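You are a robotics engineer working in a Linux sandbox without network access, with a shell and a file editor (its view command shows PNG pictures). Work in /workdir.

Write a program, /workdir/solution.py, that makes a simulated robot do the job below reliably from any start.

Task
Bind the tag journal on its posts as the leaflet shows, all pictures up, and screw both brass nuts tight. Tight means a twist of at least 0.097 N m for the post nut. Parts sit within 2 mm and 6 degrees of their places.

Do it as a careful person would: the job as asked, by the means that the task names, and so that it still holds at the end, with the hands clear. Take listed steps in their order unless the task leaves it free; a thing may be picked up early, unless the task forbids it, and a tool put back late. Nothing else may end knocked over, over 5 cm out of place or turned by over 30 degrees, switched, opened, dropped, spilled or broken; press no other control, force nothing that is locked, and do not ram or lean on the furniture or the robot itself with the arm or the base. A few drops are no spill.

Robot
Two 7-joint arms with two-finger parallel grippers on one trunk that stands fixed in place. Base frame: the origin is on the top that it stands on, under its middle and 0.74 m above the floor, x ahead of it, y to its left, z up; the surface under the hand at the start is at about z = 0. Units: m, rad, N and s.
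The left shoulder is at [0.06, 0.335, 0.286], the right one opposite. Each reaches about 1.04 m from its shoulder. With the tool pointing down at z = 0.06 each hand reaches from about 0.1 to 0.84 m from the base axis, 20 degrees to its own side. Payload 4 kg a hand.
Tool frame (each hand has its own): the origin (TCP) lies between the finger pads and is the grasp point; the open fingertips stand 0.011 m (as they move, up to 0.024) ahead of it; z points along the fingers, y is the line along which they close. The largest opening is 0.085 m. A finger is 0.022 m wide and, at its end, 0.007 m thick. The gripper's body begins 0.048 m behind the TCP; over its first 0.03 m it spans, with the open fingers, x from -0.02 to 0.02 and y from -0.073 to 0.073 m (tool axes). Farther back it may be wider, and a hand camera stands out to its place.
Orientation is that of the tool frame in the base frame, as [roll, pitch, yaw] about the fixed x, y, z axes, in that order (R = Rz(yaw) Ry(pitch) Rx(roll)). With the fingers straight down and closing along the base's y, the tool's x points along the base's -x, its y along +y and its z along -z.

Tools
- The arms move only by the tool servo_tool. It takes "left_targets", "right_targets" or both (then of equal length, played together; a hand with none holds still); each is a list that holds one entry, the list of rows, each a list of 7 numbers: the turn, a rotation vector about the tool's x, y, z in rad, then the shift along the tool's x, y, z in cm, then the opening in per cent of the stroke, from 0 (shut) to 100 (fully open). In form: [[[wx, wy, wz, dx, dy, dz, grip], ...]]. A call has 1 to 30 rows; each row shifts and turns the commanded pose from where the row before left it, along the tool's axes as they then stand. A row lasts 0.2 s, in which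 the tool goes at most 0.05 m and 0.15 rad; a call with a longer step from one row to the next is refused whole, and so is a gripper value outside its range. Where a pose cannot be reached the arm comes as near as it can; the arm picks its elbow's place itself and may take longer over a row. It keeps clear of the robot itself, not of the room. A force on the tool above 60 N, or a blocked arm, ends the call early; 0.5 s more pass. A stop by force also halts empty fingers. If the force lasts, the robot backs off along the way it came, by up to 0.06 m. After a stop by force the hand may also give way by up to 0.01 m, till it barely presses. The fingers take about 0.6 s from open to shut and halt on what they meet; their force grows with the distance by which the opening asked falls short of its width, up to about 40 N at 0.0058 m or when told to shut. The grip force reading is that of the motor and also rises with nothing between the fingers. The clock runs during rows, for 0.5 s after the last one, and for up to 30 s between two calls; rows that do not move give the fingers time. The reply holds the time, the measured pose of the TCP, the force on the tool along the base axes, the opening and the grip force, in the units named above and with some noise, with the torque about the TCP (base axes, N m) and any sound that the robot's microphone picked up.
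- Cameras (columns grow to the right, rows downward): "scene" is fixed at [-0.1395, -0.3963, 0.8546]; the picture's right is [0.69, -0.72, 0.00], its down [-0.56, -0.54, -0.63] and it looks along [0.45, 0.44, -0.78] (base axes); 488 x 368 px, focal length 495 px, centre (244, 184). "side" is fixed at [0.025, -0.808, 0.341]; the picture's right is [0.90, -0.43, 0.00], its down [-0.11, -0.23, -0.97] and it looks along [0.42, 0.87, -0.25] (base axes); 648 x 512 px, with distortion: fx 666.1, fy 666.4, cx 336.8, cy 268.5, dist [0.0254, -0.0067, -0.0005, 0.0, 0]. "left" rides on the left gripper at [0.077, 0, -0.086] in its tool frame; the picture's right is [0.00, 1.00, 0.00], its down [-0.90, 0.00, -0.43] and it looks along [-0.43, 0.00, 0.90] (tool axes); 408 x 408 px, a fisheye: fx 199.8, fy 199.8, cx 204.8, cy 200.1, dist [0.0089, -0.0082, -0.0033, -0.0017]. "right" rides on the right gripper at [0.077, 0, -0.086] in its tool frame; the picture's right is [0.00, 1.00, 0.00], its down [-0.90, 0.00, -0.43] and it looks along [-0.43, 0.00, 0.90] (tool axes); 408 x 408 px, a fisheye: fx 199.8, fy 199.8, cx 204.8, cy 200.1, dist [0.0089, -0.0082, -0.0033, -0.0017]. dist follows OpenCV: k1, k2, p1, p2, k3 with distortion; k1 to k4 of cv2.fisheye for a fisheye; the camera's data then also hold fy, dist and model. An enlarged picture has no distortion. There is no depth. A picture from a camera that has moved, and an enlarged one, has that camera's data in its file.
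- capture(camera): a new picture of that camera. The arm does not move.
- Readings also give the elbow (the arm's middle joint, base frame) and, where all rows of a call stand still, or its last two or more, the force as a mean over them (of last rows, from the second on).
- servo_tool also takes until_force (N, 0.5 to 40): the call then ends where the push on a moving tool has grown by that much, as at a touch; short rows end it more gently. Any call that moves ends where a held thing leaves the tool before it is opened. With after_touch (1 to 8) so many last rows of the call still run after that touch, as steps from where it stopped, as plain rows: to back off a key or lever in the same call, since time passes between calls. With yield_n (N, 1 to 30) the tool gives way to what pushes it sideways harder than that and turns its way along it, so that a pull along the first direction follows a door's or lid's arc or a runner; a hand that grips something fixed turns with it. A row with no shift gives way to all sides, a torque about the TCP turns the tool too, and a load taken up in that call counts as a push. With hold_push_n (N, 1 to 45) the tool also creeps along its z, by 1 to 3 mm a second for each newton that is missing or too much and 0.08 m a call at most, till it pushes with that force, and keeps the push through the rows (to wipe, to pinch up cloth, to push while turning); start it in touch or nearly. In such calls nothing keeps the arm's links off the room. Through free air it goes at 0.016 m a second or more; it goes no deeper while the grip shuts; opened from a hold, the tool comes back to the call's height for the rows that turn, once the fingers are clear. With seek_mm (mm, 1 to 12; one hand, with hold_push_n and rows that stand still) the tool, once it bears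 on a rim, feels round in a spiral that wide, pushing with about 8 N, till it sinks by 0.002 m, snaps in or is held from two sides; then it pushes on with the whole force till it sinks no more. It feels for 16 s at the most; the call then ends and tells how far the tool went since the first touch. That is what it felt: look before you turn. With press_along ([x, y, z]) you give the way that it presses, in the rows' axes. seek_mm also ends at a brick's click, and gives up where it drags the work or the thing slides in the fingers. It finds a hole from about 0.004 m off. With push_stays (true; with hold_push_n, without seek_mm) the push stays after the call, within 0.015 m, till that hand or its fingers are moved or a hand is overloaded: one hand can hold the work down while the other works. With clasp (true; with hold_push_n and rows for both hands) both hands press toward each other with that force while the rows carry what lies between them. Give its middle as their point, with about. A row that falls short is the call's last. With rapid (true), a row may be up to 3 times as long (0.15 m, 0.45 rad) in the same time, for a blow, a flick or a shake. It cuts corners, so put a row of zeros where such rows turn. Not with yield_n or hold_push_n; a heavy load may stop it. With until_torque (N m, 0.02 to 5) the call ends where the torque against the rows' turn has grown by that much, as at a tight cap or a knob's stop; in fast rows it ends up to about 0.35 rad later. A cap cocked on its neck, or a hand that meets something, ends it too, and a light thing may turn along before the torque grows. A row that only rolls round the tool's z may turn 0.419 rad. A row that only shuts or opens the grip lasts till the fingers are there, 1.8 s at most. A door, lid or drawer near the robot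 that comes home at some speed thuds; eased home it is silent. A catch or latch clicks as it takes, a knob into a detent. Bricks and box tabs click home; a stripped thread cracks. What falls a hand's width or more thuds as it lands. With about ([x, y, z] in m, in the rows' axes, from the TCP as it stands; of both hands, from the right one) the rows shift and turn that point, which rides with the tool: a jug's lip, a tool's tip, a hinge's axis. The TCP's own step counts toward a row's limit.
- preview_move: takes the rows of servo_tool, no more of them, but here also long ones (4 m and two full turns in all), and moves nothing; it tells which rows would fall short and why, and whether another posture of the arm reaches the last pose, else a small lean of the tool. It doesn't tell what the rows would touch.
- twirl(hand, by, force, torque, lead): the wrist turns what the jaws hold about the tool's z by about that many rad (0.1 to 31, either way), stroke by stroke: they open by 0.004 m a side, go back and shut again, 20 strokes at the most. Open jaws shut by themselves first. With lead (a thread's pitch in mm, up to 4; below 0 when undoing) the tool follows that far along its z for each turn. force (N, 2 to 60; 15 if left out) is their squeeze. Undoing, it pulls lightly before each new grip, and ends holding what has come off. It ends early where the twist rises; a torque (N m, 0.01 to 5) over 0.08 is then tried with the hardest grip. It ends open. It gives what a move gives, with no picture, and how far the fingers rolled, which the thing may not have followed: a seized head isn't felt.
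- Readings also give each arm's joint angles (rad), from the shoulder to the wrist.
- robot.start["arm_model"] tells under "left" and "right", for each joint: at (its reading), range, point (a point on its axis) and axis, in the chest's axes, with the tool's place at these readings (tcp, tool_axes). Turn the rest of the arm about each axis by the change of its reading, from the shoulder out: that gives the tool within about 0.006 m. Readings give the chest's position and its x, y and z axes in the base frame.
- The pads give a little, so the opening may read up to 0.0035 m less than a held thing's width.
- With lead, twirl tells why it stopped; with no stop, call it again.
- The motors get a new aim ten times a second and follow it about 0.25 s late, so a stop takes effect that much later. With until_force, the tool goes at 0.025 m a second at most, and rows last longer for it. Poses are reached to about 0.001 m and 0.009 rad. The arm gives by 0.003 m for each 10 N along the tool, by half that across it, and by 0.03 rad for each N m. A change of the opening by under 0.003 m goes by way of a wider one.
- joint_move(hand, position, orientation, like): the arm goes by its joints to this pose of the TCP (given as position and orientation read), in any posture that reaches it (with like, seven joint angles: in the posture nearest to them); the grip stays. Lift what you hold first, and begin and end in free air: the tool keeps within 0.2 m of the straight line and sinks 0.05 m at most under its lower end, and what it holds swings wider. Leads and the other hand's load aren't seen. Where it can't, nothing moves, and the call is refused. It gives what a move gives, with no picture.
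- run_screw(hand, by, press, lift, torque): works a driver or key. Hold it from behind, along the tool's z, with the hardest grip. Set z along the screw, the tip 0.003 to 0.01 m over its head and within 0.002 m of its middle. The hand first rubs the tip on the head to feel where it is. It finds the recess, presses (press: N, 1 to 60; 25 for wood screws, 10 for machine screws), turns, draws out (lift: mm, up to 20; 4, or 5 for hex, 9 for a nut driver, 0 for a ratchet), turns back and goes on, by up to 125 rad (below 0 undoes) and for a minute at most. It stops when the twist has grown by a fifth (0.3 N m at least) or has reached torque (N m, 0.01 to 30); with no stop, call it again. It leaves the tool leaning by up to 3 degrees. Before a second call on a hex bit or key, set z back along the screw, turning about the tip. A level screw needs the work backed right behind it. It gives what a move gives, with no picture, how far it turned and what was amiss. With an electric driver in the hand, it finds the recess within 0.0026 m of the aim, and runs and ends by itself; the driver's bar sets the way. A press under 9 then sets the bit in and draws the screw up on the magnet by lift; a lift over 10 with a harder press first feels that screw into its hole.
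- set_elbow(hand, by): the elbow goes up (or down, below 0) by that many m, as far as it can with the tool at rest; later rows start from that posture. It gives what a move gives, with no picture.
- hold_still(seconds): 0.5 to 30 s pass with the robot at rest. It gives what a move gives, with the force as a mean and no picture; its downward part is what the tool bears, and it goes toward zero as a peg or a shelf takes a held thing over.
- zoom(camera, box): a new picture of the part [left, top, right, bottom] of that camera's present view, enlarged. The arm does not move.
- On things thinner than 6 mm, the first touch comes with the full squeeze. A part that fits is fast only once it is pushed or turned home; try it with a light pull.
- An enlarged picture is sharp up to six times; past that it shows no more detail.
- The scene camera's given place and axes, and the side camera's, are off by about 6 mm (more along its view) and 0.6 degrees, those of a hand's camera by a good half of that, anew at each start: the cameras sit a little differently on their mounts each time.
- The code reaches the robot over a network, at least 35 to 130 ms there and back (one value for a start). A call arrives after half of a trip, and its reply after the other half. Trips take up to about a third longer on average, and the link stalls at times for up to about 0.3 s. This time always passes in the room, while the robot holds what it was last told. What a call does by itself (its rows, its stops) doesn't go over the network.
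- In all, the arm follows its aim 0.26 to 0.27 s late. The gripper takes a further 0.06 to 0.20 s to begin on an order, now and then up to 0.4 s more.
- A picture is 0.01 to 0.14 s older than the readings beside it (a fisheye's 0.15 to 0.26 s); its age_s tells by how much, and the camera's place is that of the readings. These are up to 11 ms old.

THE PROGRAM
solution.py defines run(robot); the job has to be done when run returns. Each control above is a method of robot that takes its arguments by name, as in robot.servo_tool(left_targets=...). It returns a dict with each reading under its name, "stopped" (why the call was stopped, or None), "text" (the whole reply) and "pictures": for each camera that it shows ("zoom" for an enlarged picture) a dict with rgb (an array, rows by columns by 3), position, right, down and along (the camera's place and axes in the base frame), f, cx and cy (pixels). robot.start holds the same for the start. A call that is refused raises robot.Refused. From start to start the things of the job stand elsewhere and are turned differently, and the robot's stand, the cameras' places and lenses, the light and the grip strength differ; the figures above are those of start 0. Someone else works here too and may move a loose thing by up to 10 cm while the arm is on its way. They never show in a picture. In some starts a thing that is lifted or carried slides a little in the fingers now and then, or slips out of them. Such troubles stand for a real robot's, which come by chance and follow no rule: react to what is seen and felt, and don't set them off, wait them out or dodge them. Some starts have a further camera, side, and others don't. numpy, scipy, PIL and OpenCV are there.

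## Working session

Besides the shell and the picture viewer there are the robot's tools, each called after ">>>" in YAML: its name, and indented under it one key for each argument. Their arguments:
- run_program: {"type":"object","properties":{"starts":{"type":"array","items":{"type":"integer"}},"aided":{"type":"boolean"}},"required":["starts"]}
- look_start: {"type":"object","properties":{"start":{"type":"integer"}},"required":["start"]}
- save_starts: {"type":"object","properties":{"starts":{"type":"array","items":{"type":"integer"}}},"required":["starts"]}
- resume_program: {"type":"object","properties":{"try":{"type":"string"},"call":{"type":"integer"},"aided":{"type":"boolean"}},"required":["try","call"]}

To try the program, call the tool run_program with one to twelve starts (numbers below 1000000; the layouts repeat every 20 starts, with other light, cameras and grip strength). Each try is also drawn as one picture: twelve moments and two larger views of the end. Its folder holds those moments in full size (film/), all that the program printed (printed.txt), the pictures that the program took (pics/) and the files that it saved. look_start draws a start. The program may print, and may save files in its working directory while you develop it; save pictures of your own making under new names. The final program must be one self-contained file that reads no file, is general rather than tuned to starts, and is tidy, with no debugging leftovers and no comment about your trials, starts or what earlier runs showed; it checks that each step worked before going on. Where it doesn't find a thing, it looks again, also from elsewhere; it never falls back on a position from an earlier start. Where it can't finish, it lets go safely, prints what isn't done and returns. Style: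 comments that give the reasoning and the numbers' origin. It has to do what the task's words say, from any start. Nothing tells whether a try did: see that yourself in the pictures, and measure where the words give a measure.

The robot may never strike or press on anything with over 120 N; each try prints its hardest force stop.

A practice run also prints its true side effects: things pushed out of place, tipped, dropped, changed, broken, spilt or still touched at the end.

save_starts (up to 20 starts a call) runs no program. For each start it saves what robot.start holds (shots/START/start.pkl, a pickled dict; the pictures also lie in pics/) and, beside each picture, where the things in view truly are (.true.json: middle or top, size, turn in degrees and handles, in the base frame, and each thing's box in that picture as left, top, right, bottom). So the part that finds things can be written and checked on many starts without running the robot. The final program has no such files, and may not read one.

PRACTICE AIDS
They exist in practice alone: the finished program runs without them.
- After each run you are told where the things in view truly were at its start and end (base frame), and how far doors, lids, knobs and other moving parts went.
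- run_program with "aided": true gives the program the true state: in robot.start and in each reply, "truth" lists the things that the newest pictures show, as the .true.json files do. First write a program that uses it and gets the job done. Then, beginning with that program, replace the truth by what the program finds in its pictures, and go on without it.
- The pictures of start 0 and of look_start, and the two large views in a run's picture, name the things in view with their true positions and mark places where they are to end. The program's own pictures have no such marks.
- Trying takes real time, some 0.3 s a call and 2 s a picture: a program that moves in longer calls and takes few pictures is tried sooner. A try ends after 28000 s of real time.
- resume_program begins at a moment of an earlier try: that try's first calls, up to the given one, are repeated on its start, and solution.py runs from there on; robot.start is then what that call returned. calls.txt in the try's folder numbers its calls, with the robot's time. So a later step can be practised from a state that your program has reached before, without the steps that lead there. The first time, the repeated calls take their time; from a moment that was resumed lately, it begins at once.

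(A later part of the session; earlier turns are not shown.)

```bash
cd /workdir/dev; cat src/d_shape.py src/e_nut.py
```

```text
# ----------------------------------------------------------------- shapes and their poses

POST_SPACING, POST_HEIGHT = 0.037, 0.040
HOLE_RADIUS = 0.003


@dataclass(frozen=True)
class Part:
    """A flat part, as measured in close-ups. Its origin is on its top face, midway between
    the holes; x runs from there to the free end, y from hole to hole."""
    name: str
    colour: str
    length: tuple           # from and to, along x
    half_width: float
    thickness: float
    picture: tuple = None   # a light patch in the colour: x from and to, half its width
    line: tuple = None      # a printed frame: x from and to, half its width, 1 if it is dark
    hidden: float = -1.0    # up to this x its edges do not show

    @property
    def is_strip(self):
        return self.length[1] < 0.01

    @property
    def middle(self):
        return np.array([sum(self.length) / 2, 0.0, 0.0])

    def corners(self, margin):
        return np.array([[x, y, z] for x in (self.length[0] - margin, self.length[1] + margin)
                         for y in (-self.half_width - margin, self.half_width + margin)
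                         for z in (0, -self.thickness)])


def page(colour):
    return Part(colour + " page block", colour, (-0.007, 0.0992), 0.027, 0.004,
                (0.065, 0.089, 0.014), (0.0101, 0.0951, 0.0235, 1))


SPACER = Part("spacer strip", "black", (-0.007, 0.007), 0.027, 0.003)
LEATHER = Part("leather strip", "leather", (-0.007, 0.007), 0.027, 0.003)
FRONT_COVER = Part("front cover", "green", (-0.011, 0.103), 0.029, 0.003,
                   (0.036, 0.074, 0.012), (0.0131, 0.0969, 0.024, -1))
# The jig shows as a walnut plate round the back cover; both share the parts' origin.
JIG = Part("binding jig", "walnut", (-0.038, 0.130), 0.057, 0.029, (-0.014, 0.106, 0.032))
ENDPAPER = Part("endpaper", "paper table board", (-0.007, 0.099), 0.025, 0.0)
BACK_COVER_TOP, BOARD_TOP, PART_TOP = 0.029, 0.008, 0.019    # parts lie on low rests
# Steps 2 to 11 of the leaflet; step 1, the back cover, lies ready in the jig.
STEPS = [page("pink"), SPACER, page("yellow"), SPACER, page("blue"), SPACER, page("orange"),
         SPACER, FRONT_COVER, LEATHER]
# How far a part may be from where it is expected: three shifts and three turns.
LYING_FLAT = [8 * MM, 8 * MM, 6 * MM, 0.01, 0.01, 0.1]
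LYING_ANYHOW = [0.015, 0.015, 0.015, 0.2, 0.15, 0.15]
AS_EXPECTED = [2 * MM] * 3 + [0.03] * 3
SLID = [6 * MM] * 3 + [0.15] * 3
ON_THE_STACK = [3 * MM, 3 * MM, 0.3 * MM, 0.001, 0.001, 0.04]
STACK_MOVED = [0.012, 0.012, 0.3 * MM, 0.001, 0.001, 0.1]


def sides(x_from, x_to, half_width, inset, spacing):
    """Points along a rectangle short of its corners, each followed by its outward normal."""
    xs = np.linspace(x_from + inset, x_to - inset, int((x_to - x_from) / spacing))
    ys = np.linspace(inset - half_width, half_width - inset, int(2 * half_width / spacing))
    return np.array([[x, s * half_width, 0, 0, s, 0] for s in (-1, 1) for x in xs]
                    + [[x, y, 0, s, 0, 0] for x, s in ((x_from, -1), (x_to, 1)) for y in ys])


def circle(radius, count):
    angles = np.arange(count) * 2 * np.pi / count
    out = np.column_stack([np.cos(angles), np.sin(angles), np.zeros(count)])
    return np.hstack([radius * out, out])


@dataclass
class Pattern:
    """Points of a thing that have a colour, and points close by that do not."""
    colour: str
    inside: np.ndarray
    outside: np.ndarray

    def __post_init__(self):
        self.points = np.vstack([self.inside, self.outside])
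        self.weights = np.r_[np.full(len(self.inside), 1 / len(self.inside)),
                             np.full(len(self.outside), -1 / len(self.outside))]


def pattern_of(part, margin):
    """Points this far to either side of the part's outline, and in its picture."""
    outline = sides(*part.length, part.half_width, margin, (2.5 if part.is_strip else 4) * MM)
    outside = outline[:, :3] + margin * outline[:, 3:]
    if part.picture:
        x_from, x_to, half = part.picture
        patch = grid((x_from + margin, x_to - margin / 2), (margin - half, half - margin / 2),
                     0.0, (x_to - x_from) / 6)
        outside = np.vstack([outside, patch.reshape(-1, 3)])
    return Pattern(part.colour, outline[:, :3] - margin * outline[:, 3:], outside)


def on_leaflet(places):
    """Places (y from its middle and height, in mm) on the leaflet's sloping face."""
    return np.array([[z / np.tan(LEAFLET_SLOPE), y, z] for y, z in places]) * MM


# The leaflet is known by the four green books in its bottom row, each with a light oval.
LEAFLET_SLOPE, LEAFLET_SIZE = np.radians(55), np.array([0.193, 0.42, 0.265])
LEAFLET = Pattern(
    "green sage",
    on_leaflet([(y, z) for y in (-186, -116) for z in (24, 39, 54)]
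               + [(-62, 62), (1, 47), (57, 42), (97, 38), (138, 42), (177, 38)]),
    on_leaflet([(-151, 39), (-31, 54), (78, 41), (158, 41), (-92, 40)]
               + [(y, z) for y in (-155, 57, 97, 145) for z in (12, 68)]))


def spot(view, pattern, yaws):
    """Where in a picture from above a thing may lie flat: (score, pose) for each place."""
    cell = 0.002
    middle = pattern.points.mean(axis=0)
    places = view.camera[:3, 3] * [1, 1, 0] + grid((-0.42, 0.3), (-0.36, 0.36),
                                                   middle[2] or PART_TOP, cell)
    share = sample(view.share(pattern.colour), view.project(places)) * view.shows(places, 4 * MM)
    size = int(np.linalg.norm(pattern.points - middle, axis=1).max() / cell) + 1
    best, best_yaw = np.zeros_like(share), np.zeros_like(share)
    for yaw in yaws if share.max() > 0.5 else []:
        kernel = np.zeros((2 * size + 1, 2 * size + 1), np.float32)
        cells = np.round((pattern.points - middle) @ turn("z", yaw).T / cell).astype(int) + size
        np.add.at(kernel, (cells[:, 1], cells[:, 0]), pattern.weights)
        score = cv2.filter2D(share, -1, kernel, borderType=cv2.BORDER_CONSTANT)
        best_yaw[score > best] = yaw
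        best = np.maximum(best, score)
    found = []
    while best.max() > 0.25 and len(found) < 12:
        row, column = np.unravel_index(best.argmax(), best.shape)
        pose = frame(places[row, column], turn("z", best_yaw[row, column])) @ frame(-middle)
        found.append((float(best.max()), pose))
        cv2.circle(best, (int(column), int(row)), size, 0, -1)
    return found


def match_colour(views, pattern, guess, spread, blur=MM):
    """The pose near a guess at which a pattern best parts its colour from the rest, and its
    score. Poses are drawn at random, each round about the best of the round before."""
    shares = [cv2.GaussianBlur(view.share(pattern.colour), (0, 0),
                               max(blur / view.pixel_size(guess[:3, 3]), 0.5)) for view in views]
    random = np.random.default_rng(0)
    mean, scatter = np.zeros(6), np.diag(np.square(spread))
    for _ in range(8):
        tried = random.multivariate_normal(mean, scatter, 1200)
        turns = Rotation.from_rotvec(tried[:, 3:]).as_matrix()
        placed = apply(guess, pattern.points @ turns.transpose(0, 2, 1) + tried[:, None, :3])
        scores = np.zeros(len(tried))
        for view, share in zip(views, shares):
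            seen = view.shows(apply(nudged(guess, mean), pattern.points))
            if seen.mean() < 0.3:
                return guess, 0.0
            scores += (sample(share, view.project(placed[:, seen])) @ pattern.weights[seen]
                       / seen.mean() / len(views))
        best = tried[np.argsort(0.01 * ((tried / spread) ** 2).sum(axis=1) - scores)[:50]]
        mean, scatter = best.mean(axis=0), 1.5 * np.cov(best.T)
    return nudged(guess, mean), float(scores.max())


def contours(part, eye):
    """The part's edges as seen from eye (in its frame): rows of a point, the normal that
    leaves the part's colour, and a kind (0 a step, 1 a dark line, -1 a light line)."""
    outline = sides(*part.length, part.half_width, 2.5 * MM, (1.2 if part.is_strip else 3) * MM)
    if part.thickness == 0:
        return np.column_stack([outline, np.zeros(len(outline))])
    holes = np.vstack([circle(HOLE_RADIUS, 24) * [1, 1, 1, -1, -1, -1] + [0, y, 0, 0, 0, 0]
                       for y in (-POST_SPACING / 2, POST_SPACING / 2)])
    outline_wall, hole_wall = (((eye - rim[:, :3]) * rim[:, 3:]).sum(axis=1) > 0
                               for rim in (outline, holes))
    if part.is_strip:
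        # A strip's walls are as dark as its top, so where one shows its foot is the edge;
        # in a hole only that much of the foot counts as the near rim leaves in sight.
        outline[outline_wall, 2] = holes[hole_wall, 2] = -part.thickness
        sight = (eye - holes[:, :3]) / eye[2] * part.thickness * np.where(hole_wall, 1, -1)[:, None]
        through = np.linalg.norm((sight - HOLE_RADIUS * holes[:, 3:])[:, :2], axis=1) < HOLE_RADIUS
        steps = np.vstack([outline, holes[through]])
        return np.column_stack([steps, np.zeros(len(steps))])
    steps = np.vstack([outline[~outline_wall], holes])
    steps = steps[steps[:, 0] > part.hidden]
    line = sides(*part.line[:3], 5 * MM, 3 * MM)
    return np.vstack([np.column_stack([steps, np.zeros(len(steps))]),
                      np.column_stack([line, np.full(len(line), part.line[3])])])


def find_edges(view, pose, model, reach):
    """Search across each contour point in sight, this far, for the edge in the picture.
    Gives the points in sight, the pixels found, the normals there, and which were found."""
    model = model[view.shows(apply(pose, model[:, :3]))]
    points, kinds = model[:, :3], model[:, 6:]
    if len(points) < 12:
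        raise Trouble("too little of the thing is in sight")
    at = view.project(apply(pose, points))
    along = view.project(apply(pose, points + 1e-4 * np.cross(UP, model[:, 3:6]))) - at
    along /= np.linalg.norm(along, axis=1, keepdims=True)
    across = along[:, ::-1] * [1, -1]
    outward = view.project(apply(pose, points + 1e-4 * model[:, 3:6])) - at
    across *= np.sign((across * outward).sum(axis=1, keepdims=True))
    pixel = view.pixel_size(apply(pose, points.mean(axis=0)))
    span = max(reach / pixel, 1.5)
    steps = np.arange(-span - 5, span + 5, 0.25)
    lines = at[:, None] + steps[:, None] * across[:, None]
    profiles = sum(sample(view.rgb, lines + k * along[:, None]) for k in (-1, 0, 1)) / 3
    # A step is where the colour changes fastest as it leaves the part's own.
    own = sample(view.rgb, view.project(apply(pose, points - 1.5 * MM * model[:, 3:6])))
    away = np.linalg.norm(gaussian_filter1d(profiles, 4, axis=1) - np.median(own, axis=0), axis=2)
    slope = np.linalg.norm(gaussian_filter1d(profiles, 4, axis=1, order=1), axis=2) * 4
    ridge = gaussian_filter1d(profiles.mean(axis=2), 6, order=2, truncate=6) * 32
    response = np.where(kinds == 0, slope, ridge * kinds)
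    peaks = (response >= np.roll(response, 1, axis=1)) & (response > np.roll(response, -1, axis=1))
    peaks &= (kinds != 0) | (np.gradient(away, axis=1) > 0)
    merit = response * peaks * (abs(steps) <= span) * np.exp(-(steps / span) ** 2)
    # The rim of a top face is the first step on the way out, though the things behind it may
    # have stronger ones: a step counts less if the colour had already changed by 15 levels.
    changed = np.roll(np.maximum.accumulate(away, axis=1), 10, axis=1) / 15
    rim = (kinds == 0) & (points[:, 2:] == 0)
    best = np.clip((merit / (1 + rim * changed ** 2)).argmax(axis=1), 1, len(steps) - 2)
    before, top, after = (response[np.arange(len(at)), best + k] for k in (-1, 0, 1))
    offset = steps[best] + np.clip((before - after) / (before - 2 * top + after - 1e-9), -1, 1) / 8
    return points, at + offset[:, None] * across, across, merit.max(axis=1) > 0.8


def edge_errors(view, pose, edges):
    points, pixels, across, found = edges
    return ((view.project(apply(pose, points)) - pixels) * across).sum(axis=1)[found]


def fit_edges(views, part, guess, prior, spread, first_reach):
    """Refine a pose on the part's edges; also gives the share of them that lie as they
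    should, in the view that agrees least."""
    pose = guess
    pixels = [view.pixel_size(guess[:3, 3]) for view in views]
    tolerance = 0.25 * MM * len(views)    # the arm's readings at two places differ by as much
    for reach in np.geomspace(first_reach, tolerance + 0.25 * MM, 4):
        edges = [find_edges(view, pose, contours(part, apply(inverse(pose), view.camera[:3, 3])), reach)
                 for view in views]

        scale = max(reach / max(pixels) / 4, 0.5)

        def errors(change):
            trial = nudged(pose, change)
            off = np.concatenate([edge_errors(view, trial, found) for view, found in zip(views, edges)])
            drift = np.r_[apply(inverse(prior), trial[:3, 3]), turn_between(prior, trial)]
            # Edges far off are likely false and count little (Cauchy's loss).
            return np.r_[np.sign(off) * scale * np.sqrt(np.log1p((off / scale) ** 2)), drift / spread]

        pose = nudged(pose, least_squares(errors, np.zeros(6), x_scale=MM, max_nfev=25).x)
    return pose, min((abs(edge_errors(view, pose, found)) < max(tolerance / pixel, 0.7)).sum()
                     / len(found[0]) for view, found, pixel in zip(views, edges, pixels))


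def locate(views, part, guess, *spreads):
    """The part's pose near a guess, or None. A spread tells how far off each of its six
    freedoms may be; they are tried in turn until most of the part's edges are in place."""
    best, least = None, 0.4      # shadows and other shapes stay under these two limits
    for spread in map(np.array, spreads):
        if part.is_strip:
            spread[4] = 0.005    # whatever it lies on or between keeps it level across
        rough, score = match_colour(views, pattern_of(part, 2 * MM), guess, spread)
        if score > 0.42:
            # A wide search may catch on other things' edges, a narrow one miss the right ones.
            pose, agreement = max((fit_edges(views, part, rough, guess, spread, reach)
                                   for reach in (2.5 * MM, 0.8 * MM)), key=lambda fit: fit[1])
            if agreement > least:
                best, least = pose, agreement + 0.1
            if agreement > 0.7:
                break
    return best


def calibrate(arm, views, guess):
    """Fit the camera's mount and the level back cover's pose together, on the sharp border
    of the endpaper as seen from several sides. Returns the share of edges that agree."""
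    model = contours(ENDPAPER, UP)
    # The mount is stated to be off by some 3 mm and 0.006 rad, an arm's heights by under 1 mm.
    expected = np.array([3 * MM] * 3 + [0.006] * 3 + [1, 1, 0.5 * MM, 1, 0.5])

    def cover(values):
        return nudged(guess, np.r_[values[6:9], 0, 0, values[9]])

    def errors(values, edges):
        arm.mount = values[:6]
        # Blur lets the light paper look a little larger: values[10], in pixels.
        return np.concatenate([edge_errors(view, cover(values), found) + values[10]
                               for view, found in zip(views, edges)] + [values / expected / 2])

    values, edges = np.r_[arm.mount, np.zeros(5)], []
    for view in views:
        # The first search for edges needs each picture's own rough pose of the paper.
        rough, _ = match_colour([view], pattern_of(ENDPAPER, 2 * MM), guess,
                                np.array([8 * MM] * 3 + [0.01, 0.01, 0.07]))
        edges.append(find_edges(view, rough, model, 2.5 * MM))
    for reach, scale in ((1.5 * MM, 2.0), (0.8 * MM, 0.7), (0.6 * MM, 0.4), (0.6 * MM, 0.4)):
        values = least_squares(errors, values, args=(edges,), loss="cauchy", f_scale=scale,
                               x_scale=np.minimum(expected, 0.01)).x
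        arm.mount = values[:6]
        edges = [find_edges(view, cover(values), model, reach) for view in views]
    arm.jig = cover(values)
    return float((abs(errors(values, edges)) < 0.7).sum() / sum(len(e[0]) for e in edges))


# A nut's pose is that of its knurled wall, z along its axis toward the dome.
NUT_WIDTH, NUT_WALL, BORE_RADIUS = 0.0148, 0.0113, 0.0032    # fitted to close-ups
# Upside down, a nut's flat face may gleam so pale that only its bore looks like brass.
NUT = Pattern("brass", np.vstack([circle(5.5 * MM, 12), circle(2 * MM, 10)])[:, :3],
              circle(13 * MM, 24)[:, :3])
NUT_RINGS = np.vstack([circle(radius, 72)[:, :3] + UP * height for radius, height in (
    (NUT_WIDTH / 2, -NUT_WALL / 2), (NUT_WIDTH / 2, NUT_WALL / 2), (0.0055, 0.0069), (0.0025, 0.0074))])
SIDES = circle(1, 144)[:, :2]    # directions in a picture


def nut_extent(view, pose):
    """How far a nut reaches toward each side; together these limits make up its outline."""
    return (view.project(apply(pose, NUT_RINGS)) @ SIDES.T).max(axis=0)


def seen_outline(view, pose, reach):
    """The pixels where the brass ends, searched this far round the outline of a nut at that
    pose, wherever the fingers leave it in sight."""
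    rays, centre, rings = SIDES[::3], view.project(pose[:3, 3]), apply(pose, NUT_RINGS)
    radii = ((nut_extent(view, pose) - SIDES @ centre) / np.maximum(rays @ SIDES.T, 1e-6)).min(axis=1)
    outline = centre + radii[:, None] * rays
    span = reach / view.pixel_size(pose[:3, 3])
    steps = np.arange(-span - 6, span + 6, 0.25)
    blue = sample(view.colours()[..., 1].astype(np.float32),
                  outline[:, None] + steps[:, None] * rays[:, None])
    rise = gaussian_filter1d(blue, 5, order=1) * (abs(steps) <= span)
    nearest = np.linalg.norm(outline[:, None] - view.project(rings), axis=2).argmin(axis=1)
    return (outline + steps[rise.argmax(axis=1), None] * rays)[view.shows(rings[nearest])]


def fit_nut(views, guess, spread):
    """Refine a nut's pose on its outline; also gives the share of the outline that agrees.
    A seventh unknown takes up the 0.1 mm by which blur makes it look larger or smaller."""
    values, spread = np.zeros(7), np.r_[spread, 0.1 * MM]

    def errors(values, outlines):
        pose = nudged(guess, values)
        gaps = [(outline @ SIDES.T - nut_extent(view, pose)).max(axis=1) * view.pixel_size(pose[:3, 3])
                for view, outline in zip(views, outlines)]
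        return np.r_[(np.concatenate(gaps) + values[6]) / (0.15 * MM), values / spread]

    for reach in (3 * MM, 2 * MM, 1.2 * MM, 1.2 * MM):
        outlines = [seen_outline(view, nudged(guess, values), reach) for view in views]
        values = least_squares(errors, values, args=(outlines,), loss="cauchy", f_scale=reach / MM,
                               bounds=(-2.5 * spread, 2.5 * spread), x_scale=spread, max_nfev=25).x
    gaps = errors(values, outlines)[:-7]
    return nudged(guess, values), (abs(gaps) < 2).sum() / max(len(gaps), 12)


def bore_contrast(view, pose):
    """How much deeper the colour of the nut's upper face is just within the rim of a bore
    than just outside it. Light comes back from a bore only after several bounces on brass."""
    inner, outer = (log_colour(sample(view.rgb, view.project(apply(
        pose, circle(BORE_RADIUS + side * 0.8 * MM, 36)[:, :3] + UP * NUT_WALL / 2))))
                    for side in (-1, 1))
    return float(np.median((inner - outer) @ [1, -1, 0]))


def locate_nut(views, guess):
    """A nut near a guess: its pose and the quarter turns that bring its dome up, or None."""
    for spread in (8 * MM, 25 * MM):
        rough, score = match_colour(views, NUT, frame(guess), np.array([spread] * 3 + [1e-4] * 3))
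        if score < 0.42:
            continue
        pose, agreement = fit_nut(views, rough, [5 * MM] * 3 + [1e-4] * 3)
        # A bore gives a contrast over 0.7, the dome's gleams under 0.05.
        quarters = 2 if np.mean([bore_contrast(view, pose) for view in views]) > 0.35 else 0
        for heading in np.arange(0, 2 * np.pi, np.pi / 4) if agreement < 0.8 else []:
            on_its_side = frame(rough[:3, 3], turn("z", heading) @ turn("y", np.pi / 2))
            fit = fit_nut(views, on_its_side, [5 * MM] * 3 + [0.3, 1e-4, 1e-4])
            if fit[1] > agreement:
                (pose, agreement), quarters = fit, 1
        if agreement > 0.68:     # nuts give over 0.8, other yellow things under 0.55
            return pose, quarters
    return None
```

```bash
cd /workdir/dev; cat src/f_bench.py src/g_stack.py
```

```text
# ----------------------------------------------------------------------------- the bench

# Places along y to look down from; each shows 0.24 m of the table between the fingers.
LOOKOUTS = {"left": (0.52, 0.32), "right": (0.12, -0.07, -0.26, -0.45)}
# Heading, lean, and where the cover lies ahead of and beside the tool's axis. Turning the
# hand shows where the camera sits; shifting it shows how the camera is turned.
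CALIBRATION_LOOKS = [(1.57, 0, 0.06, -0.06), (1.57, 0, 0.06, 0.06), (1.57, -0.25, 0.035, 0),
                     (0.8, 0.2, 0.035, 0), (0, 0, 0.01, 0), (0, 0, 0.1, 0), (-0.5, -0.2, 0.035, 0)]


class Bench:
    """The two arms and what they have seen of the table."""

    def __init__(self, robot):
        self.arms = [Arm(robot, "right"), Arm(robot, "left")]
        self.views = [View(arm.lens, arm) for arm in self.arms]
        self.emptied = []            # places where the views show something that has gone
        self.rests = []              # (part, pose) of places that parts were taken from
        self.jig = self.leaflet = None
        self.stack = [ENDPAPER]      # what lies in the jig, from the bottom up

    def use(self, arm):
        for other in self.arms:
            if other is not arm:
                other.park()
        return arm

    def let_go(self):
        """After a trouble: put back whatever a hand still holds, and lift the hands."""
        for arm in self.arms:
            if arm.picked_at is not None and arm.gap > 2 * MM:
                arm.set_down(arm.picked_at)
                arm.release()
            arm.picked_at = None
            if arm.aim[2, 3] < TRAVEL_HEIGHT - 0.01:
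                arm.move(raised(arm.aim))

    def top(self, arm, count=None):
        """The pose of the stack's top face, or of the face of its lowest so many parts."""
        return shifted(arm.jig, UP * sum(part.thickness for part in self.stack[:count]))

    def shift_posts(self, was, now):
        change = levelled(now) @ inverse(was)
        change[2, 3] = 0
        for arm in self.arms:
            arm.jig = change @ arm.jig
        self.jig = self.arms[0].jig

    def follow_posts(self, arm):
        """The cover has play in the jig and the jig can slide: see where the topmost page
        or cover now lies (a strip is too short to give the turn)."""
        count = 1 + max(k for k, part in enumerate(self.stack) if not part.is_strip)
        marker, was = replace(self.stack[count - 1], hidden=0.012), self.top(arm, count)
        now = locate([arm.look_at(marker, was, 0.015)], marker, was, ON_THE_STACK, STACK_MOVED)
        if now is not None:
            self.shift_posts(was, now)
        return now is not None

    def check_jig(self, arm):
        """Make sure, with a thing in the hand over it, that nobody has moved the jig."""
        plate = shifted(arm.jig, -UP * 3 * MM)
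        pose, score = match_colour([arm.look_at(JIG, plate, 0.012)], pattern_of(JIG, 4 * MM), plate,
                                   np.array(STACK_MOVED))
        if score < 0.25 or distance(pose, plate) > 0.01:
            raise Trouble("the jig is not where it was")

    def find_stack(self):
        """After a trouble and a new survey: go over the stack and place the posts anew."""
        arm = self.use(self.arms[0])
        for _, seen in self.sightings(pattern_of(JIG, 4 * MM),
                                      yaw_of(self.jig) + np.arange(-1.4, 1.41, 0.07))[:1]:
            if np.linalg.norm((seen - self.jig)[:2, 3]) > 0.015:
                self.shift_posts(self.jig, seen)
        arm.opening = 100.0
        arm.travel(raised(frame(apply(arm.jig, [0.02, 0, 0]), hand_axes(np.pi / 2 * np.sign(self.jig[1, 0])))))
        return arm

    def get_ready(self, again):
        if not again:
            for arm in self.arms:    # up and back from the leaflet, which is 0.265 m high
                arm.move(frame([0.36, arm.aim[1, 3], 0.36], arm.aim[:3, :3]), 0.04)
            for arm in sorted(self.arms, key=lambda arm: -arm.side * arm.aim[1, 3]):
                arm.park()
        if not all(self.find_posts(arm) for arm in self.arms):
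            raise Trouble("the jig and its posts were not found")
        self.jig = self.arms[0].jig
        for arm in self.arms:        # the leaflet's foot is at least 0.07 m beyond this
            arm.lane = (0.2, apply(self.jig, JIG.middle)[0] + 0.12)
        self.survey()

    def find_posts(self, arm):
        """Look at the back cover from several sides, to place it and calibrate the camera."""
        seen = self.sightings(pattern_of(JIG, 4 * MM), np.arange(0, np.pi, np.pi / 36))
        if not seen:
            return False
        guess = shifted(seen[0][1], UP * (BACK_COVER_TOP - PART_TOP))
        views = []
        for heading, lean, ahead, aside in CALIBRATION_LOOKS:
            axes = hand_axes(-arm.side * heading, lean)
            pose = arm.within_reach(frame(apply(guess, JIG.middle) - axes @ [ahead, aside, 0.1], axes))
            if arm.reaches(pose):
                self.use(arm).travel(pose)
                views.append(arm.zoom(apply(guess, ENDPAPER.corners(0.018))))
        arm.mount = np.zeros(6)
        if len(views) < 3 or calibrate(arm, views, guess) < 0.7:
            return False
        # The endpaper looks the same from both ends; the posts stand at one of them.
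        ends = [arm.jig, arm.jig @ frame(2 * JIG.middle, turn("z", np.pi))]
        shafts = np.array([[0, y * POST_SPACING, z * POST_HEIGHT] for y in (-0.5, 0.5)
                           for z in (0.1, 0.3, 0.5, 0.7, 0.9)])
        brass = [np.mean([sample(view.share("brass"), view.project(apply(end, shafts))) for view in views])
                 for end in ends]
        arm.jig = ends[int(np.argmax(brass))]
        return max(brass) > 2 * min(brass) + 0.1

    def survey(self, attempt=0):
        """New pictures of the whole table from above; each attempt looks from elsewhere."""
        self.views, self.emptied = [], []
        aside = (0.0, 0.05, -0.05)[attempt % 3]
        for arm in sorted(self.arms, key=lambda arm: arm.parked):
            arm.opening = 100.0      # wide open, the fingers hide least
            for y in np.array(LOOKOUTS[arm.name]) + aside:
                self.use(arm).travel(frame([arm.lane[1] - abs(aside), y, 0.25], hand_axes(0.0)))
                for span in ((0.06, 0.34), (0.32, 0.60)):
                    self.views.append(arm.zoom([[x, y + side, 0.01] for x in span
                                                for side in (-0.15, 0, 0.15)]))
        if self.jig is not None and self.leaflet is None:
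            self.find_leaflet()

    def find_leaflet(self):
        views = self.views + [View(arm.lens, arm) for arm in self.arms]
        seen = [(score, pose, view) for view in views
                for score, pose in spot(view, LEAFLET, np.arange(-0.16, 0.17, 0.04))
                if pose[0, 3] > view.arm.lane[1] + 0.03]
        if seen:
            _, pose, view = max(seen, key=lambda sighting: sighting[0])
            self.leaflet, _ = match_colour([view], LEAFLET, pose,
                                           np.array([6 * MM, 6 * MM] + [1e-4] * 3 + [0.04]), 3 * MM)

    def sightings(self, pattern, yaws):
        """(score, pose) wherever the views from above show this pattern, best first."""
        seen = sorted((sighting for view in self.views for sighting in spot(view, pattern, yaws)),
                      key=lambda sighting: -sighting[0])
        kept, taken = [], list(self.emptied)
        for score, pose in seen:
            middle = apply(pose, pattern.points.mean(axis=0))
            if all(np.linalg.norm((middle - place)[:2]) > 0.02 for place in taken):
                kept.append((score, pose))
                taken.append(middle)
        return kept

    def free_places(self):
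        """Places round which the views from above show 6 cm of bare table, mat or board."""
        places = grid((0.17, 0.6), (-0.53, 0.53), 0.0, 0.002)
        free = np.zeros(places.shape[:2], bool)
        for view in self.views:
            fine = cv2.GaussianBlur(view.colours(), (0, 0), 1.5).astype(np.float32)
            edges = abs(fine - cv2.GaussianBlur(fine, (0, 0), 4)).max(axis=2)
            # The mat's grain gives up to 0.04, the rim of any thing over 0.1.
            bare = (sample(edges, view.project(places)) < 0.05) & view.shows(places)
            free |= cv2.erode(bare.astype(np.uint8), np.ones((31, 31)), borderValue=0) > 0
        return places[::15, ::15][free[::15, ::15]]

    def beside(self, arm, pose):
        """A pose some 5 cm from this one, for a second look."""
        options = [shifted(pose, 0.05 * sign * pose[:3, axis] * [1, 1, 0])
                   for axis, sign in ((1, 1), (1, -1), (0, -1), (0, 1))]
        return next((option for option in options
                     if arm.reaches(option) and self.clearance(option, STROKE) > 0.015), pose)

    def room(self, points):
        """How far points are from the leaflet, the trunk, the arms' columns and the walls."""
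        x, y, z = points.T
        jig_x, jig_y, _ = apply(self.jig, JIG.middle)
        column = 0.047 + 0.2 * np.maximum(z - 0.2, 0)    # it widens into shoulder and upper arm
        distances = [np.hypot(x - SHOULDER[0], abs(y) - SHOULDER[1]) - column,
                     np.hypot(x, y) - 0.045, jig_x + 0.44 - x, jig_y + 0.69 - y,
                     box_distance(points, [-0.1, -0.025, 0], [0.07, 0.025, 0.1])]
        # Until it is found, the leaflet counts as standing all along the back.
        leaflet = frame([jig_x + 0.18, 0, 0]) if self.leaflet is None else self.leaflet
        deep, along, high = apply(inverse(leaflet), points).T
        face = high * np.cos(LEAFLET_SLOPE) - deep * np.sin(LEAFLET_SLOPE)
        beside = abs(along) - LEAFLET_SIZE[1] / 2 if self.leaflet is not None else face
        distances.append(np.max([face, -deep, beside, high - LEAFLET_SIZE[2]], axis=0))
        return np.min(distances, axis=0)

    def clearance(self, pose, gap):
        """The least room that any piece of the hand has at this pose."""
        fingers = [[x, side * (gap / 2 + 0.003), finger_length(gap) - back, 0.006]
                   for x in (-0.006, 0.006) for side in (1, -1) for back in (0.006, 0.03)]
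        balls = np.vstack([HAND_BALLS, fingers])
        centres = apply(pose, balls[:, :3])
        in_jig = apply(inverse(self.jig), centres)
        low, high = JIG.corners(0)[[1, -2]]
        room = np.minimum(self.room(centres), box_distance(in_jig, low, high))
        body = slice(len(HAND_BALLS))    # the fingers are meant to come close to these:
        room[body] = np.min([room[body], centres[body, 2] - BOARD_TOP,
                             box_distance(in_jig[body], [-0.011, -0.03, 0], [0.105, 0.03, 0.05])], axis=0)
        return float((room - balls[:, 3]).min())


# ------------------------------------------------------------------------------ stacking

TIP_BELOW = 2.5 * MM     # the fingertips reach this far under a part, so the pads cover its edge


def grip_width(part):
    """Strips lie with their ends on rails, so they are gripped across, like the pages."""
    return part.length[1] - part.length[0] if part.is_strip else 2 * part.half_width


def grips(part):
    """Ways to hold a part: (cost, the tool's pose in the part's frame). The fingers close
    next to the holes, where a push from the posts cannot lever the part round."""
    for lean in (0, -0.1, 0.1, -0.2, 0.2, -0.3, 0.3, -0.4, 0.4):
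        for heading in (np.pi / 2, -np.pi / 2) if part.is_strip else (0, np.pi):
            axes = hand_axes(heading, lean)
            tip = np.array([0.0 if part.is_strip else 0.005, 0.0,
                            FINGER_HALF_WIDTH * abs(np.sin(lean)) - part.thickness - TIP_BELOW])
            # With the camera over a page's free end, the fingers hide least of the page.
            yield (abs(lean) + 0.05 * (heading == np.pi),
                   frame(tip - axes[:, 2] * finger_length(grip_width(part)), axes))


def seats(bench, arm, part):
    """Where the part belongs; a strip may go on either way round."""
    seat = shifted(bench.top(arm), UP * part.thickness)
    return [seat, seat @ frame(axes=turn("z", np.pi))] if part.is_strip else [seat]


def ways(bench, part, pose, arm, goals):
    """(cost, arm, grip, goal) for each way of taking a part from a pose to one of the goals."""
    for cost, grip in grips(part):
        room = bench.clearance(pose @ grip, grip_width(part) + 0.012)
        for goal in goals:
            ends = [pose @ grip, goal @ grip]
            if room > -5 * MM and all(arm.reaches(p) and arm.reaches(raised(p)) for p in ends):
                rolls = sum(abs(arm.posture(p)[2]) for p in ends)
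                span = max(np.linalg.norm(p[:3, 3] - arm.shoulder) for p in ends)
                yield cost + 0.02 * rolls + 0.3 * span + 40 * max(0.01 - room, 0), arm, grip, goal


def ways_to_posts(bench, part, pose, arms):
    return [way for arm in arms for way in ways(bench, part, pose, arm, seats(bench, arm, part))]


def plan(bench, part, pose, arms):
    """The best arm, grip and goal for a part at this pose. Where no one grip serves both
    there and at the posts, the goal is a free place from which one does."""
    options = ways_to_posts(bench, part, pose, arms)
    if not options:
        stops = [place for other, place in bench.rests if other.length == part.length
                 and ways_to_posts(bench, part, place, bench.arms)]
        options = [way for arm in arms for way in ways(bench, part, pose, arm, stops)]
    if not options:
        raise Trouble(f"the {part.name} lies out of reach")
    return min(options, key=lambda option: option[0])[1:]


def on_posts(arm, pose):
    return np.linalg.norm((pose - arm.jig)[:2, 3]) < 5 * MM and pose[2, 3] > arm.jig[2, 3]


def find_part(bench, part):
    """Go over to each place where the part was seen, until close looks confirm it. It takes
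    two of them, from different sides, to tell how high a thin thing lies."""
    yaws = np.arange(0, np.pi if part.is_strip else 2 * np.pi, np.pi / 24)
    for _, guess in bench.sightings(pattern_of(part, 3 * MM), yaws)[:8]:
        middle = apply(guess, part.middle)
        if bench.room(middle[None])[0] < 5 * MM:
            continue
        try:
            arm, grip, _ = plan(bench, part, guess, bench.arms)
        except Trouble:
            continue
        bench.emptied.append(middle)
        bench.use(arm).opening = (grip_width(part) + 0.012) / STROKE * 100
        arm.travel(bench.beside(arm, raised(guess @ grip)))
        first = arm.look_at(part, guess, 0.03)
        pose = locate([first], part, guess, LYING_FLAT, LYING_ANYHOW)
        if pose is None:
            continue
        arm.move(raised(levelled(pose) @ grip), 0.025)
        pose = locate([first, arm.look_at(part, pose, 0.008)], part, pose, AS_EXPECTED, SLID)
        if pose is not None:
            return arm, pose
    raise Trouble(f"the {part.name} was not found")


def lower_onto_posts(bench, arm, part, grip, seat):
    """See how the part lies in the fingers, line its holes up with the posts and slide it down."""
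    over = shifted(seat, UP * (arm.jig[2, 3] + POST_HEIGHT + 0.014 - seat[2, 3]))
    arm.travel(over @ grip)
    bench.check_jig(arm)
    for _ in range(2):
        held = arm.pose @ inverse(grip)
        held = locate([arm.look_at(part, held, 0.012)], part, held, AS_EXPECTED, SLID)
        if held is None or not arm.holds(grip_width(part)):
            raise Trouble(f"the {part.name} is not seen in the fingers")
        grip = inverse(held) @ arm.pose
        arm.move(over @ grip)
        # The fingertips may meet the stack first; from there the part slides down by itself.
        tips = [[x, 0, finger_length(arm.gap)] for x in (-FINGER_HALF_WIDTH, FINGER_HALF_WIDTH)]
        under = max(-apply(grip, tips)[:, 2].min() - part.thickness, 0)
        # A hole can catch on a post's tip, or on the shoulder where its thread ends. Swaying
        # pushes the post to one side of the hole, and on the way back passes through the middle.
        left = []                # how much of the way was left at each stop
        while len(left) < 6 or left[-1] < left[-6] - 3 * MM:
            if left:
                sway = min(1.55 + len(left) / 4, 3) * MM
                arm.wiggle(seat[:3, :3] @ turn("z", 1.2 * (len(left) - 1)) @ [sway, 0, 0])
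            arm.feel(shifted(arm.aim, UP * ((seat @ grip - arm.aim)[2, 3] - MM)), 3)
            if not arm.holds(grip_width(part)):
                raise Trouble(f"the {part.name} left the fingers")
            left.append((arm.pose - seat @ grip)[2, 3])
            if left[-1] < under + 2.5 * MM:
                return
        arm.move(over @ grip)
    raise Trouble(f"the {part.name} did not go on the posts")


def lies_on_stack(bench, arm, part):
    """See whether the part lies in its place, and if so count it to the stack."""
    seat = seats(bench, arm, part)[0]
    marker = part if part.is_strip else replace(part, hidden=0.012)
    pose = locate([arm.look_at(marker, seat, 0.012)], marker, seat, ON_THE_STACK, STACK_MOVED)
    if pose is None or abs(yaw_of(inverse(seat) @ pose)) > 0.15:
        return False
    bench.stack.append(part)
    return True


def stack_part(bench, part, again):
    if again:
        arm = bench.find_stack()
        done = lies_on_stack(bench, arm, part)
        bench.follow_posts(arm)
        if done:
            return
    for _ in range(2):
        arm, pose = find_part(bench, part)
        arm, grip, goal = plan(bench, part, pose, [arm])
        arm.travel(raised(pose @ grip))
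        arm.pick_up(pose @ grip, grip_width(part))
        if not on_posts(arm, pose):
            bench.rests.append((part, pose))
        if on_posts(arm, goal):
            lower_onto_posts(bench, arm, part, grip, goal)
            arm.release()
            if lies_on_stack(bench, arm, part):
                bench.follow_posts(arm)
                return
            break
        arm.set_down(goal @ grip)
        arm.release()
        bench.survey()
    raise Trouble(f"the {part.name} does not lie on the stack")
```

```bash
cd /workdir/dev; cat src/h_nuts.py src/z_run.py; awk 'length>100 {print FILENAME":"FNR}' src/*.py
```

```text
# ------------------------------------------------------------------------------ the nuts

PITCH = 0.0008                   # the posts carry an M5 thread
TIGHT, FIRM = 0.11, 0.135        # N m: the asked 0.097 and a margin; a last turn tries for more
NUT_GAP = NUT_WIDTH + 0.012      # the fingers' opening on the way to a nut
HEADINGS = np.arange(-np.pi, np.pi, np.pi / 6)
# The fingers can lean this far to either side before their corners meet the table. That is
# 71 degrees in all, and a nut falls the rest of a quarter turn by itself.
TIPPING_LEANS = (-0.62, 0.62)
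FIRST_TURN = 3.6                 # rad: what the wrist can give in one stroke, with room to spare


def at_nut(place, heading, lean=0.0):
    """The tool's pose for a grip on a nut. The fingertips reach some 2 mm past its middle:
    downward if they are upright, sideways if they lean, so that their corner clears the table."""
    axes = hand_axes(heading, lean)
    tip = place + np.r_[4 * MM * axes[:2, 2],
                        np.clip(FINGER_HALF_WIDTH * abs(np.sin(lean)) - 5 * MM, -2 * MM, 0)]
    return frame(tip - axes[:, 2] * finger_length(NUT_WIDTH), axes)


def strain(bench, arm, pose):
    """How awkward it is for an arm to come down to this pose; inf if it cannot."""
    if not (arm.reaches(pose) and arm.reaches(raised(pose))):
        return np.inf
    room = min(bench.clearance(pose, NUT_GAP), bench.clearance(raised(pose), NUT_GAP))
    wrist, _, roll = arm.posture(pose)
    stretch = abs(np.linalg.norm(wrist - arm.shoulder) - np.mean(REACH))
    return np.inf if room < 0 else 0.03 * abs(roll) + 10 * max(0.03 - room, 0) + 0.3 * stretch


def post_tip(arm, side):
    return apply(arm.jig, [0, side * POST_SPACING / 2, POST_HEIGHT])


def reaches_posts(arm):
    return all(any(arm.reaches(at_nut(post_tip(arm, side) + UP * 0.03, heading)) for heading in HEADINGS)
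               for side in (1, -1))


def nut_grips(bench, place, arms, headings=HEADINGS, leans=np.arange(-6, 7) / 10):
    """(cost, arm, heading, lean) for each way to grip a nut, best first. Best of all is a grip
    that serves to screw it on: upright, and by an arm that reaches the posts."""
    options = []
    for arm in arms:
        for lean in leans:
            extra = abs(lean) + (lean != 0 or not reaches_posts(arm))
            options += [(strain(bench, arm, at_nut(place, heading, lean)) + extra, arm, heading, lean)
                        for heading in headings]
    return sorted((option for option in options if option[0] < np.inf), key=lambda option: option[0])


def look_at_nut(bench, arm, guess, grip):
    """Two close looks at a place from above a grip pose."""
    bench.use(arm).opening = NUT_GAP / STROKE * 100
    arm.travel(bench.beside(arm, raised(grip)))
    around = guess + circle(0.035, 8)[:, :3]
    first = arm.zoom(around)
    arm.move(raised(grip), 0.025)
    return [first, arm.zoom(around)]


def find_nut(bench, guesses):
    """Go over to each of these places until close looks show a loose nut."""
    for guess in guesses:
        for _, arm, heading, lean in nut_grips(bench, guess, bench.arms)[:1]:
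            bench.emptied.append(guess)
            found = locate_nut(look_at_nut(bench, arm, guess, at_nut(guess, heading, lean)), guess)
            if found and all(np.linalg.norm(found[0][:3, 3] - post_tip(arm, side)) > 0.01
                             for side in (1, -1)):
                return (arm, *found)
    raise Trouble("no loose nut was found")


def work_place(bench, arm, leans):
    """The best free place and heading at which an arm can hold a nut at all these leans, and
    from which the nut can then be taken to the posts; None if there is none."""
    options = []
    for place in bench.free_places() + UP * NUT_WIDTH / 2:
        for heading in HEADINGS:
            if all(arm.reaches(at_nut(place, heading, lean)) for lean in leans):
                cost = sum(strain(bench, arm, at_nut(place, heading, lean)) for lean in leans)
                options.append((cost, place, heading))
    takers = [other for other in bench.arms if reaches_posts(other)]
    for cost, place, heading in sorted(options, key=lambda option: option[0]):
        if cost < np.inf and nut_grips(bench, place, takers, leans=[0]):
            return place, heading
    return None


def move_nut(bench, nut, quarters):
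    """Carry a nut to a free place and tip it there by so many quarter turns; returns its place."""
    # A nut on its side is gripped across its axis, which then tips along with the hand.
    along = np.arctan2(nut[1, 2], nut[0, 2])
    for arm in sorted(bench.arms, key=lambda arm: arm.parked):
        options = nut_grips(bench, nut[:3, 3], [arm], (along, along + np.pi) if quarters == 1 else HEADINGS)
        goal = options and work_place(bench, arm, (0, options[0][3], *TIPPING_LEANS * (quarters > 0)))
        if goal:
            break
    else:
        raise Trouble("a nut lies out of reach")
    (place, heading), (_, _, from_heading, lean) = goal, options[0]
    bench.use(arm).opening = NUT_GAP / STROKE * 100
    arm.travel(raised(at_nut(nut[:3, 3], from_heading, lean)))
    arm.pick_up(at_nut(nut[:3, 3], from_heading, lean), NUT_WIDTH)
    held = arm.in_fingers(nut[:3, 3])
    arm.travel(raised(at_nut(place, heading)))
    arm.set_down(at_nut(place + UP * BOARD_TOP, heading, lean))
    place = apply(arm.pose, held)
    for _ in range(quarters):
        # Opened just a little, the fingers keep the nut from rolling off as they swing round it.
        arm.set_gap(NUT_WIDTH + 5 * MM)
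        arm.arrive([at_nut(place + UP * MM, heading, swing)
                    for swing in np.linspace(lean, TIPPING_LEANS[0], 26)])
        arm.grip(NUT_WIDTH)
        held, lean = arm.in_fingers(place), TIPPING_LEANS[1]
        arm.move(shifted(arm.aim, UP * 0.02))
        arm.move(at_nut(place + UP * 0.02, heading, lean))
        arm.feel(at_nut(place - UP * 5 * MM, heading, lean), 2)
        place[:2] = apply(arm.pose, held)[:2]
    arm.release()
    arm.move(raised(at_nut(place, heading)))
    return place


def fetch_nut(bench):
    """Pick up a nut with its dome up; returns the arm and the nut's place in its tool frame."""
    # The jig has brass of its own, so sightings there are tried last.
    low, high = JIG.corners(0.005)[[1, -2]] + [-UP, UP]
    guesses = sorted((pose[:3, 3] for _, pose in bench.sightings(NUT, [0.0])
                      if bench.room(pose[None, :3, 3])[0] > 0),
                     key=lambda place: box_distance(apply(inverse(bench.jig), place), low, high) == 0)[:8]
    for _ in range(4):
        arm, nut, quarters = find_nut(bench, guesses)
        options = nut_grips(bench, nut[:3, 3], [arm], leans=[0])
        if quarters == 0 and options and reaches_posts(arm):
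            grip = at_nut(nut[:3, 3], options[0][2])
            arm.travel(raised(grip))
            arm.pick_up(grip, NUT_WIDTH)
            return arm, arm.in_fingers(nut[:3, 3])
        guesses = [move_nut(bench, nut, quarters)]
    raise Trouble("a nut could not be stood upright")


def over_post(arm, side, roll):
    """The heading at which an arm stands over a post with its wrist rolled about so far."""
    return min(HEADINGS, key=lambda heading: abs(arm.posture(at_nut(post_tip(arm, side), heading))[2] - roll))


def start_nut(bench, arm, held, side):
    """Set the nut in the fingers on a post and give it its first half turn."""
    axes = hand_axes(over_post(arm, side, -FIRST_TURN / 2))

    def foot_at(height):
        return frame(post_tip(arm, side) + UP * (height + NUT_WALL / 2) - axes @ held, axes)

    arm.travel(foot_at(0.014))
    bench.check_jig(arm)
    expected = apply(arm.pose, held)
    view = arm.zoom(expected + circle(0.015, 8)[:, :3])
    nut, agreement = fit_nut([view], frame(expected), [MM] * 3 + [1e-4] * 3)
    if agreement < 0.5 or not arm.holds(NUT_WIDTH):
        raise Trouble("the nut is not seen upright in the fingers")
    held = arm.in_fingers(nut[:3, 3])
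    arm.move(foot_at(0.005))
    # The bore takes in the post's tip by 2 mm before the thread meets it.
    for attempt in range(4):
        touched = arm.feel(shifted(arm.aim, UP * (foot_at(-0.004) - arm.aim)[2, 3]), 2, MM)
        if not touched or not arm.holds(NUT_WIDTH):
            break
        if (arm.pose - foot_at(0))[2, 3] < -0.7 * MM or attempt == 3:
            arm.turn_on(apply(arm.pose, held), FIRST_TURN)
            arm.release()
            return
        arm.wiggle(turn("z", 1.2 * attempt) @ [(1.5 + attempt / 4) * MM, 0, 0])
    raise Trouble("the nut did not go on its post")


def nut_on_post(bench, arm, side):
    """The place of the nut on this post, or None if the post has none."""
    tip = post_tip(arm, side)
    views = look_at_nut(bench, arm, tip, at_nut(tip, over_post(arm, side, 0.0)))
    rough, score = match_colour(views, NUT, frame(tip + UP * 2 * MM), np.array([3 * MM] * 3 + [1e-4] * 3))
    nut, agreement = fit_nut(views, rough, [3 * MM] * 3 + [1e-4] * 3)
    # A nut's middle lies level with the post's tip when it is home, and 4 mm higher at first.
    there = np.linalg.norm(nut[:3, 3] - tip - UP * 2 * MM) < 6 * MM
    return nut[:3, 3] if there and score > 0.3 and agreement > 0.48 else None


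def tighten_nut(bench, side, again=False):
    """Screw the nut on a post down till its twist rises, and see that it sits on the stack."""
    arm = bench.find_stack() if again else min(filter(reaches_posts, bench.arms), key=lambda arm: arm.parked)
    tight = False
    # Six turns bring a nut down, and one twirl gives two and a half. The hand and the jig
    # wander by a millimetre or two meanwhile, so each twirl begins with a new look.
    for _ in range(6):
        nut = nut_on_post(bench, arm, side)
        bench.follow_posts(arm)
        if nut is None:
            raise Trouble("a post has no nut")
        if tight:
            if nut[2] - NUT_WALL / 2 > bench.top(arm)[2, 3] + 2 * MM:
                raise Trouble("a nut is stuck above the stack")
            return
        arm.move(at_nut(nut + UP * 0.012, over_post(arm, side, 0.0)))
        if arm.feel(at_nut(nut, over_post(arm, side, 0.0)), 3):
            raise Trouble("the fingers did not get round the nut")
        tight = arm.twirl(31, TIGHT, PITCH)
        if tight:
            arm.twirl(1.0, FIRM, PITCH)
    raise Trouble("a nut does not get tight")


def fit_nut_to_post(bench, side, again):
    if not again or nut_on_post(bench, bench.find_stack(), side) is None:
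        if again:
            bench.follow_posts(bench.arms[0])
        elif side == 1:
            bench.survey()       # the nuts are easier to tell with the coloured parts gone
        start_nut(bench, *fetch_nut(bench), side)
    tighten_nut(bench, side)


# ------------------------------------------------------------------------------- the job

ATTEMPTS = 6


def work_through(robot, bench, jobs):
    """Do the jobs in order, each with new looks after a trouble; returns those left undone."""
    for done, (name, job) in enumerate(jobs):
        for attempt in range(ATTEMPTS):
            try:
                if attempt:
                    bench.let_go()
                    bench.survey(attempt)
                job(attempt > 0)
                break
            except (Trouble, robot.Refused) as trouble:
                print(f"Trouble ({name}): {trouble}")
        else:
            return [name for name, _ in jobs[done:]]
    return []


def run(robot):
    bench = Bench(robot)
    jobs = [("find the posts", bench.get_ready)]
    jobs += [(f"step {number}, the {part.name}", partial(stack_part, bench, part))
             for number, part in enumerate(STEPS, 2)]
    jobs += [("screw on the first nut", partial(fit_nut_to_post, bench, 1)),
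             ("screw on the second nut", partial(fit_nut_to_post, bench, -1)),
             # The second nut presses the stack together a little more.
             ("tighten the first nut again", partial(tighten_nut, bench, 1))]
    undone = work_through(robot, bench, jobs)
    try:
        bench.let_go()
        for arm in bench.arms:
            arm.park()
    except (Trouble, robot.Refused) as trouble:
        print(f"The hands could not be taken clear: {trouble}")
    print("Not done: " + "; ".join(undone) if undone else "The journal is bound and both nuts are tight.")
src/b_robot.py:83
src/b_robot.py:169
src/b_robot.py:172
src/c_view.py:79
src/c_view.py:80
src/c_view.py:91
src/d_shape.py:235
src/d_shape.py:242
src/d_shape.py:245
src/e_nut.py:7
src/e_nut.py:20
src/e_nut.py:38
src/f_bench.py:75
src/f_bench.py:100
src/f_bench.py:111
src/f_bench.py:198
src/h_nuts.py:37
src/h_nuts.py:48
src/h_nuts.py:50
src/h_nuts.py:96
src/h_nuts.py:97
src/h_nuts.py:132
src/h_nuts.py:147
src/h_nuts.py:183
src/h_nuts.py:192
src/z_run.py:39
```

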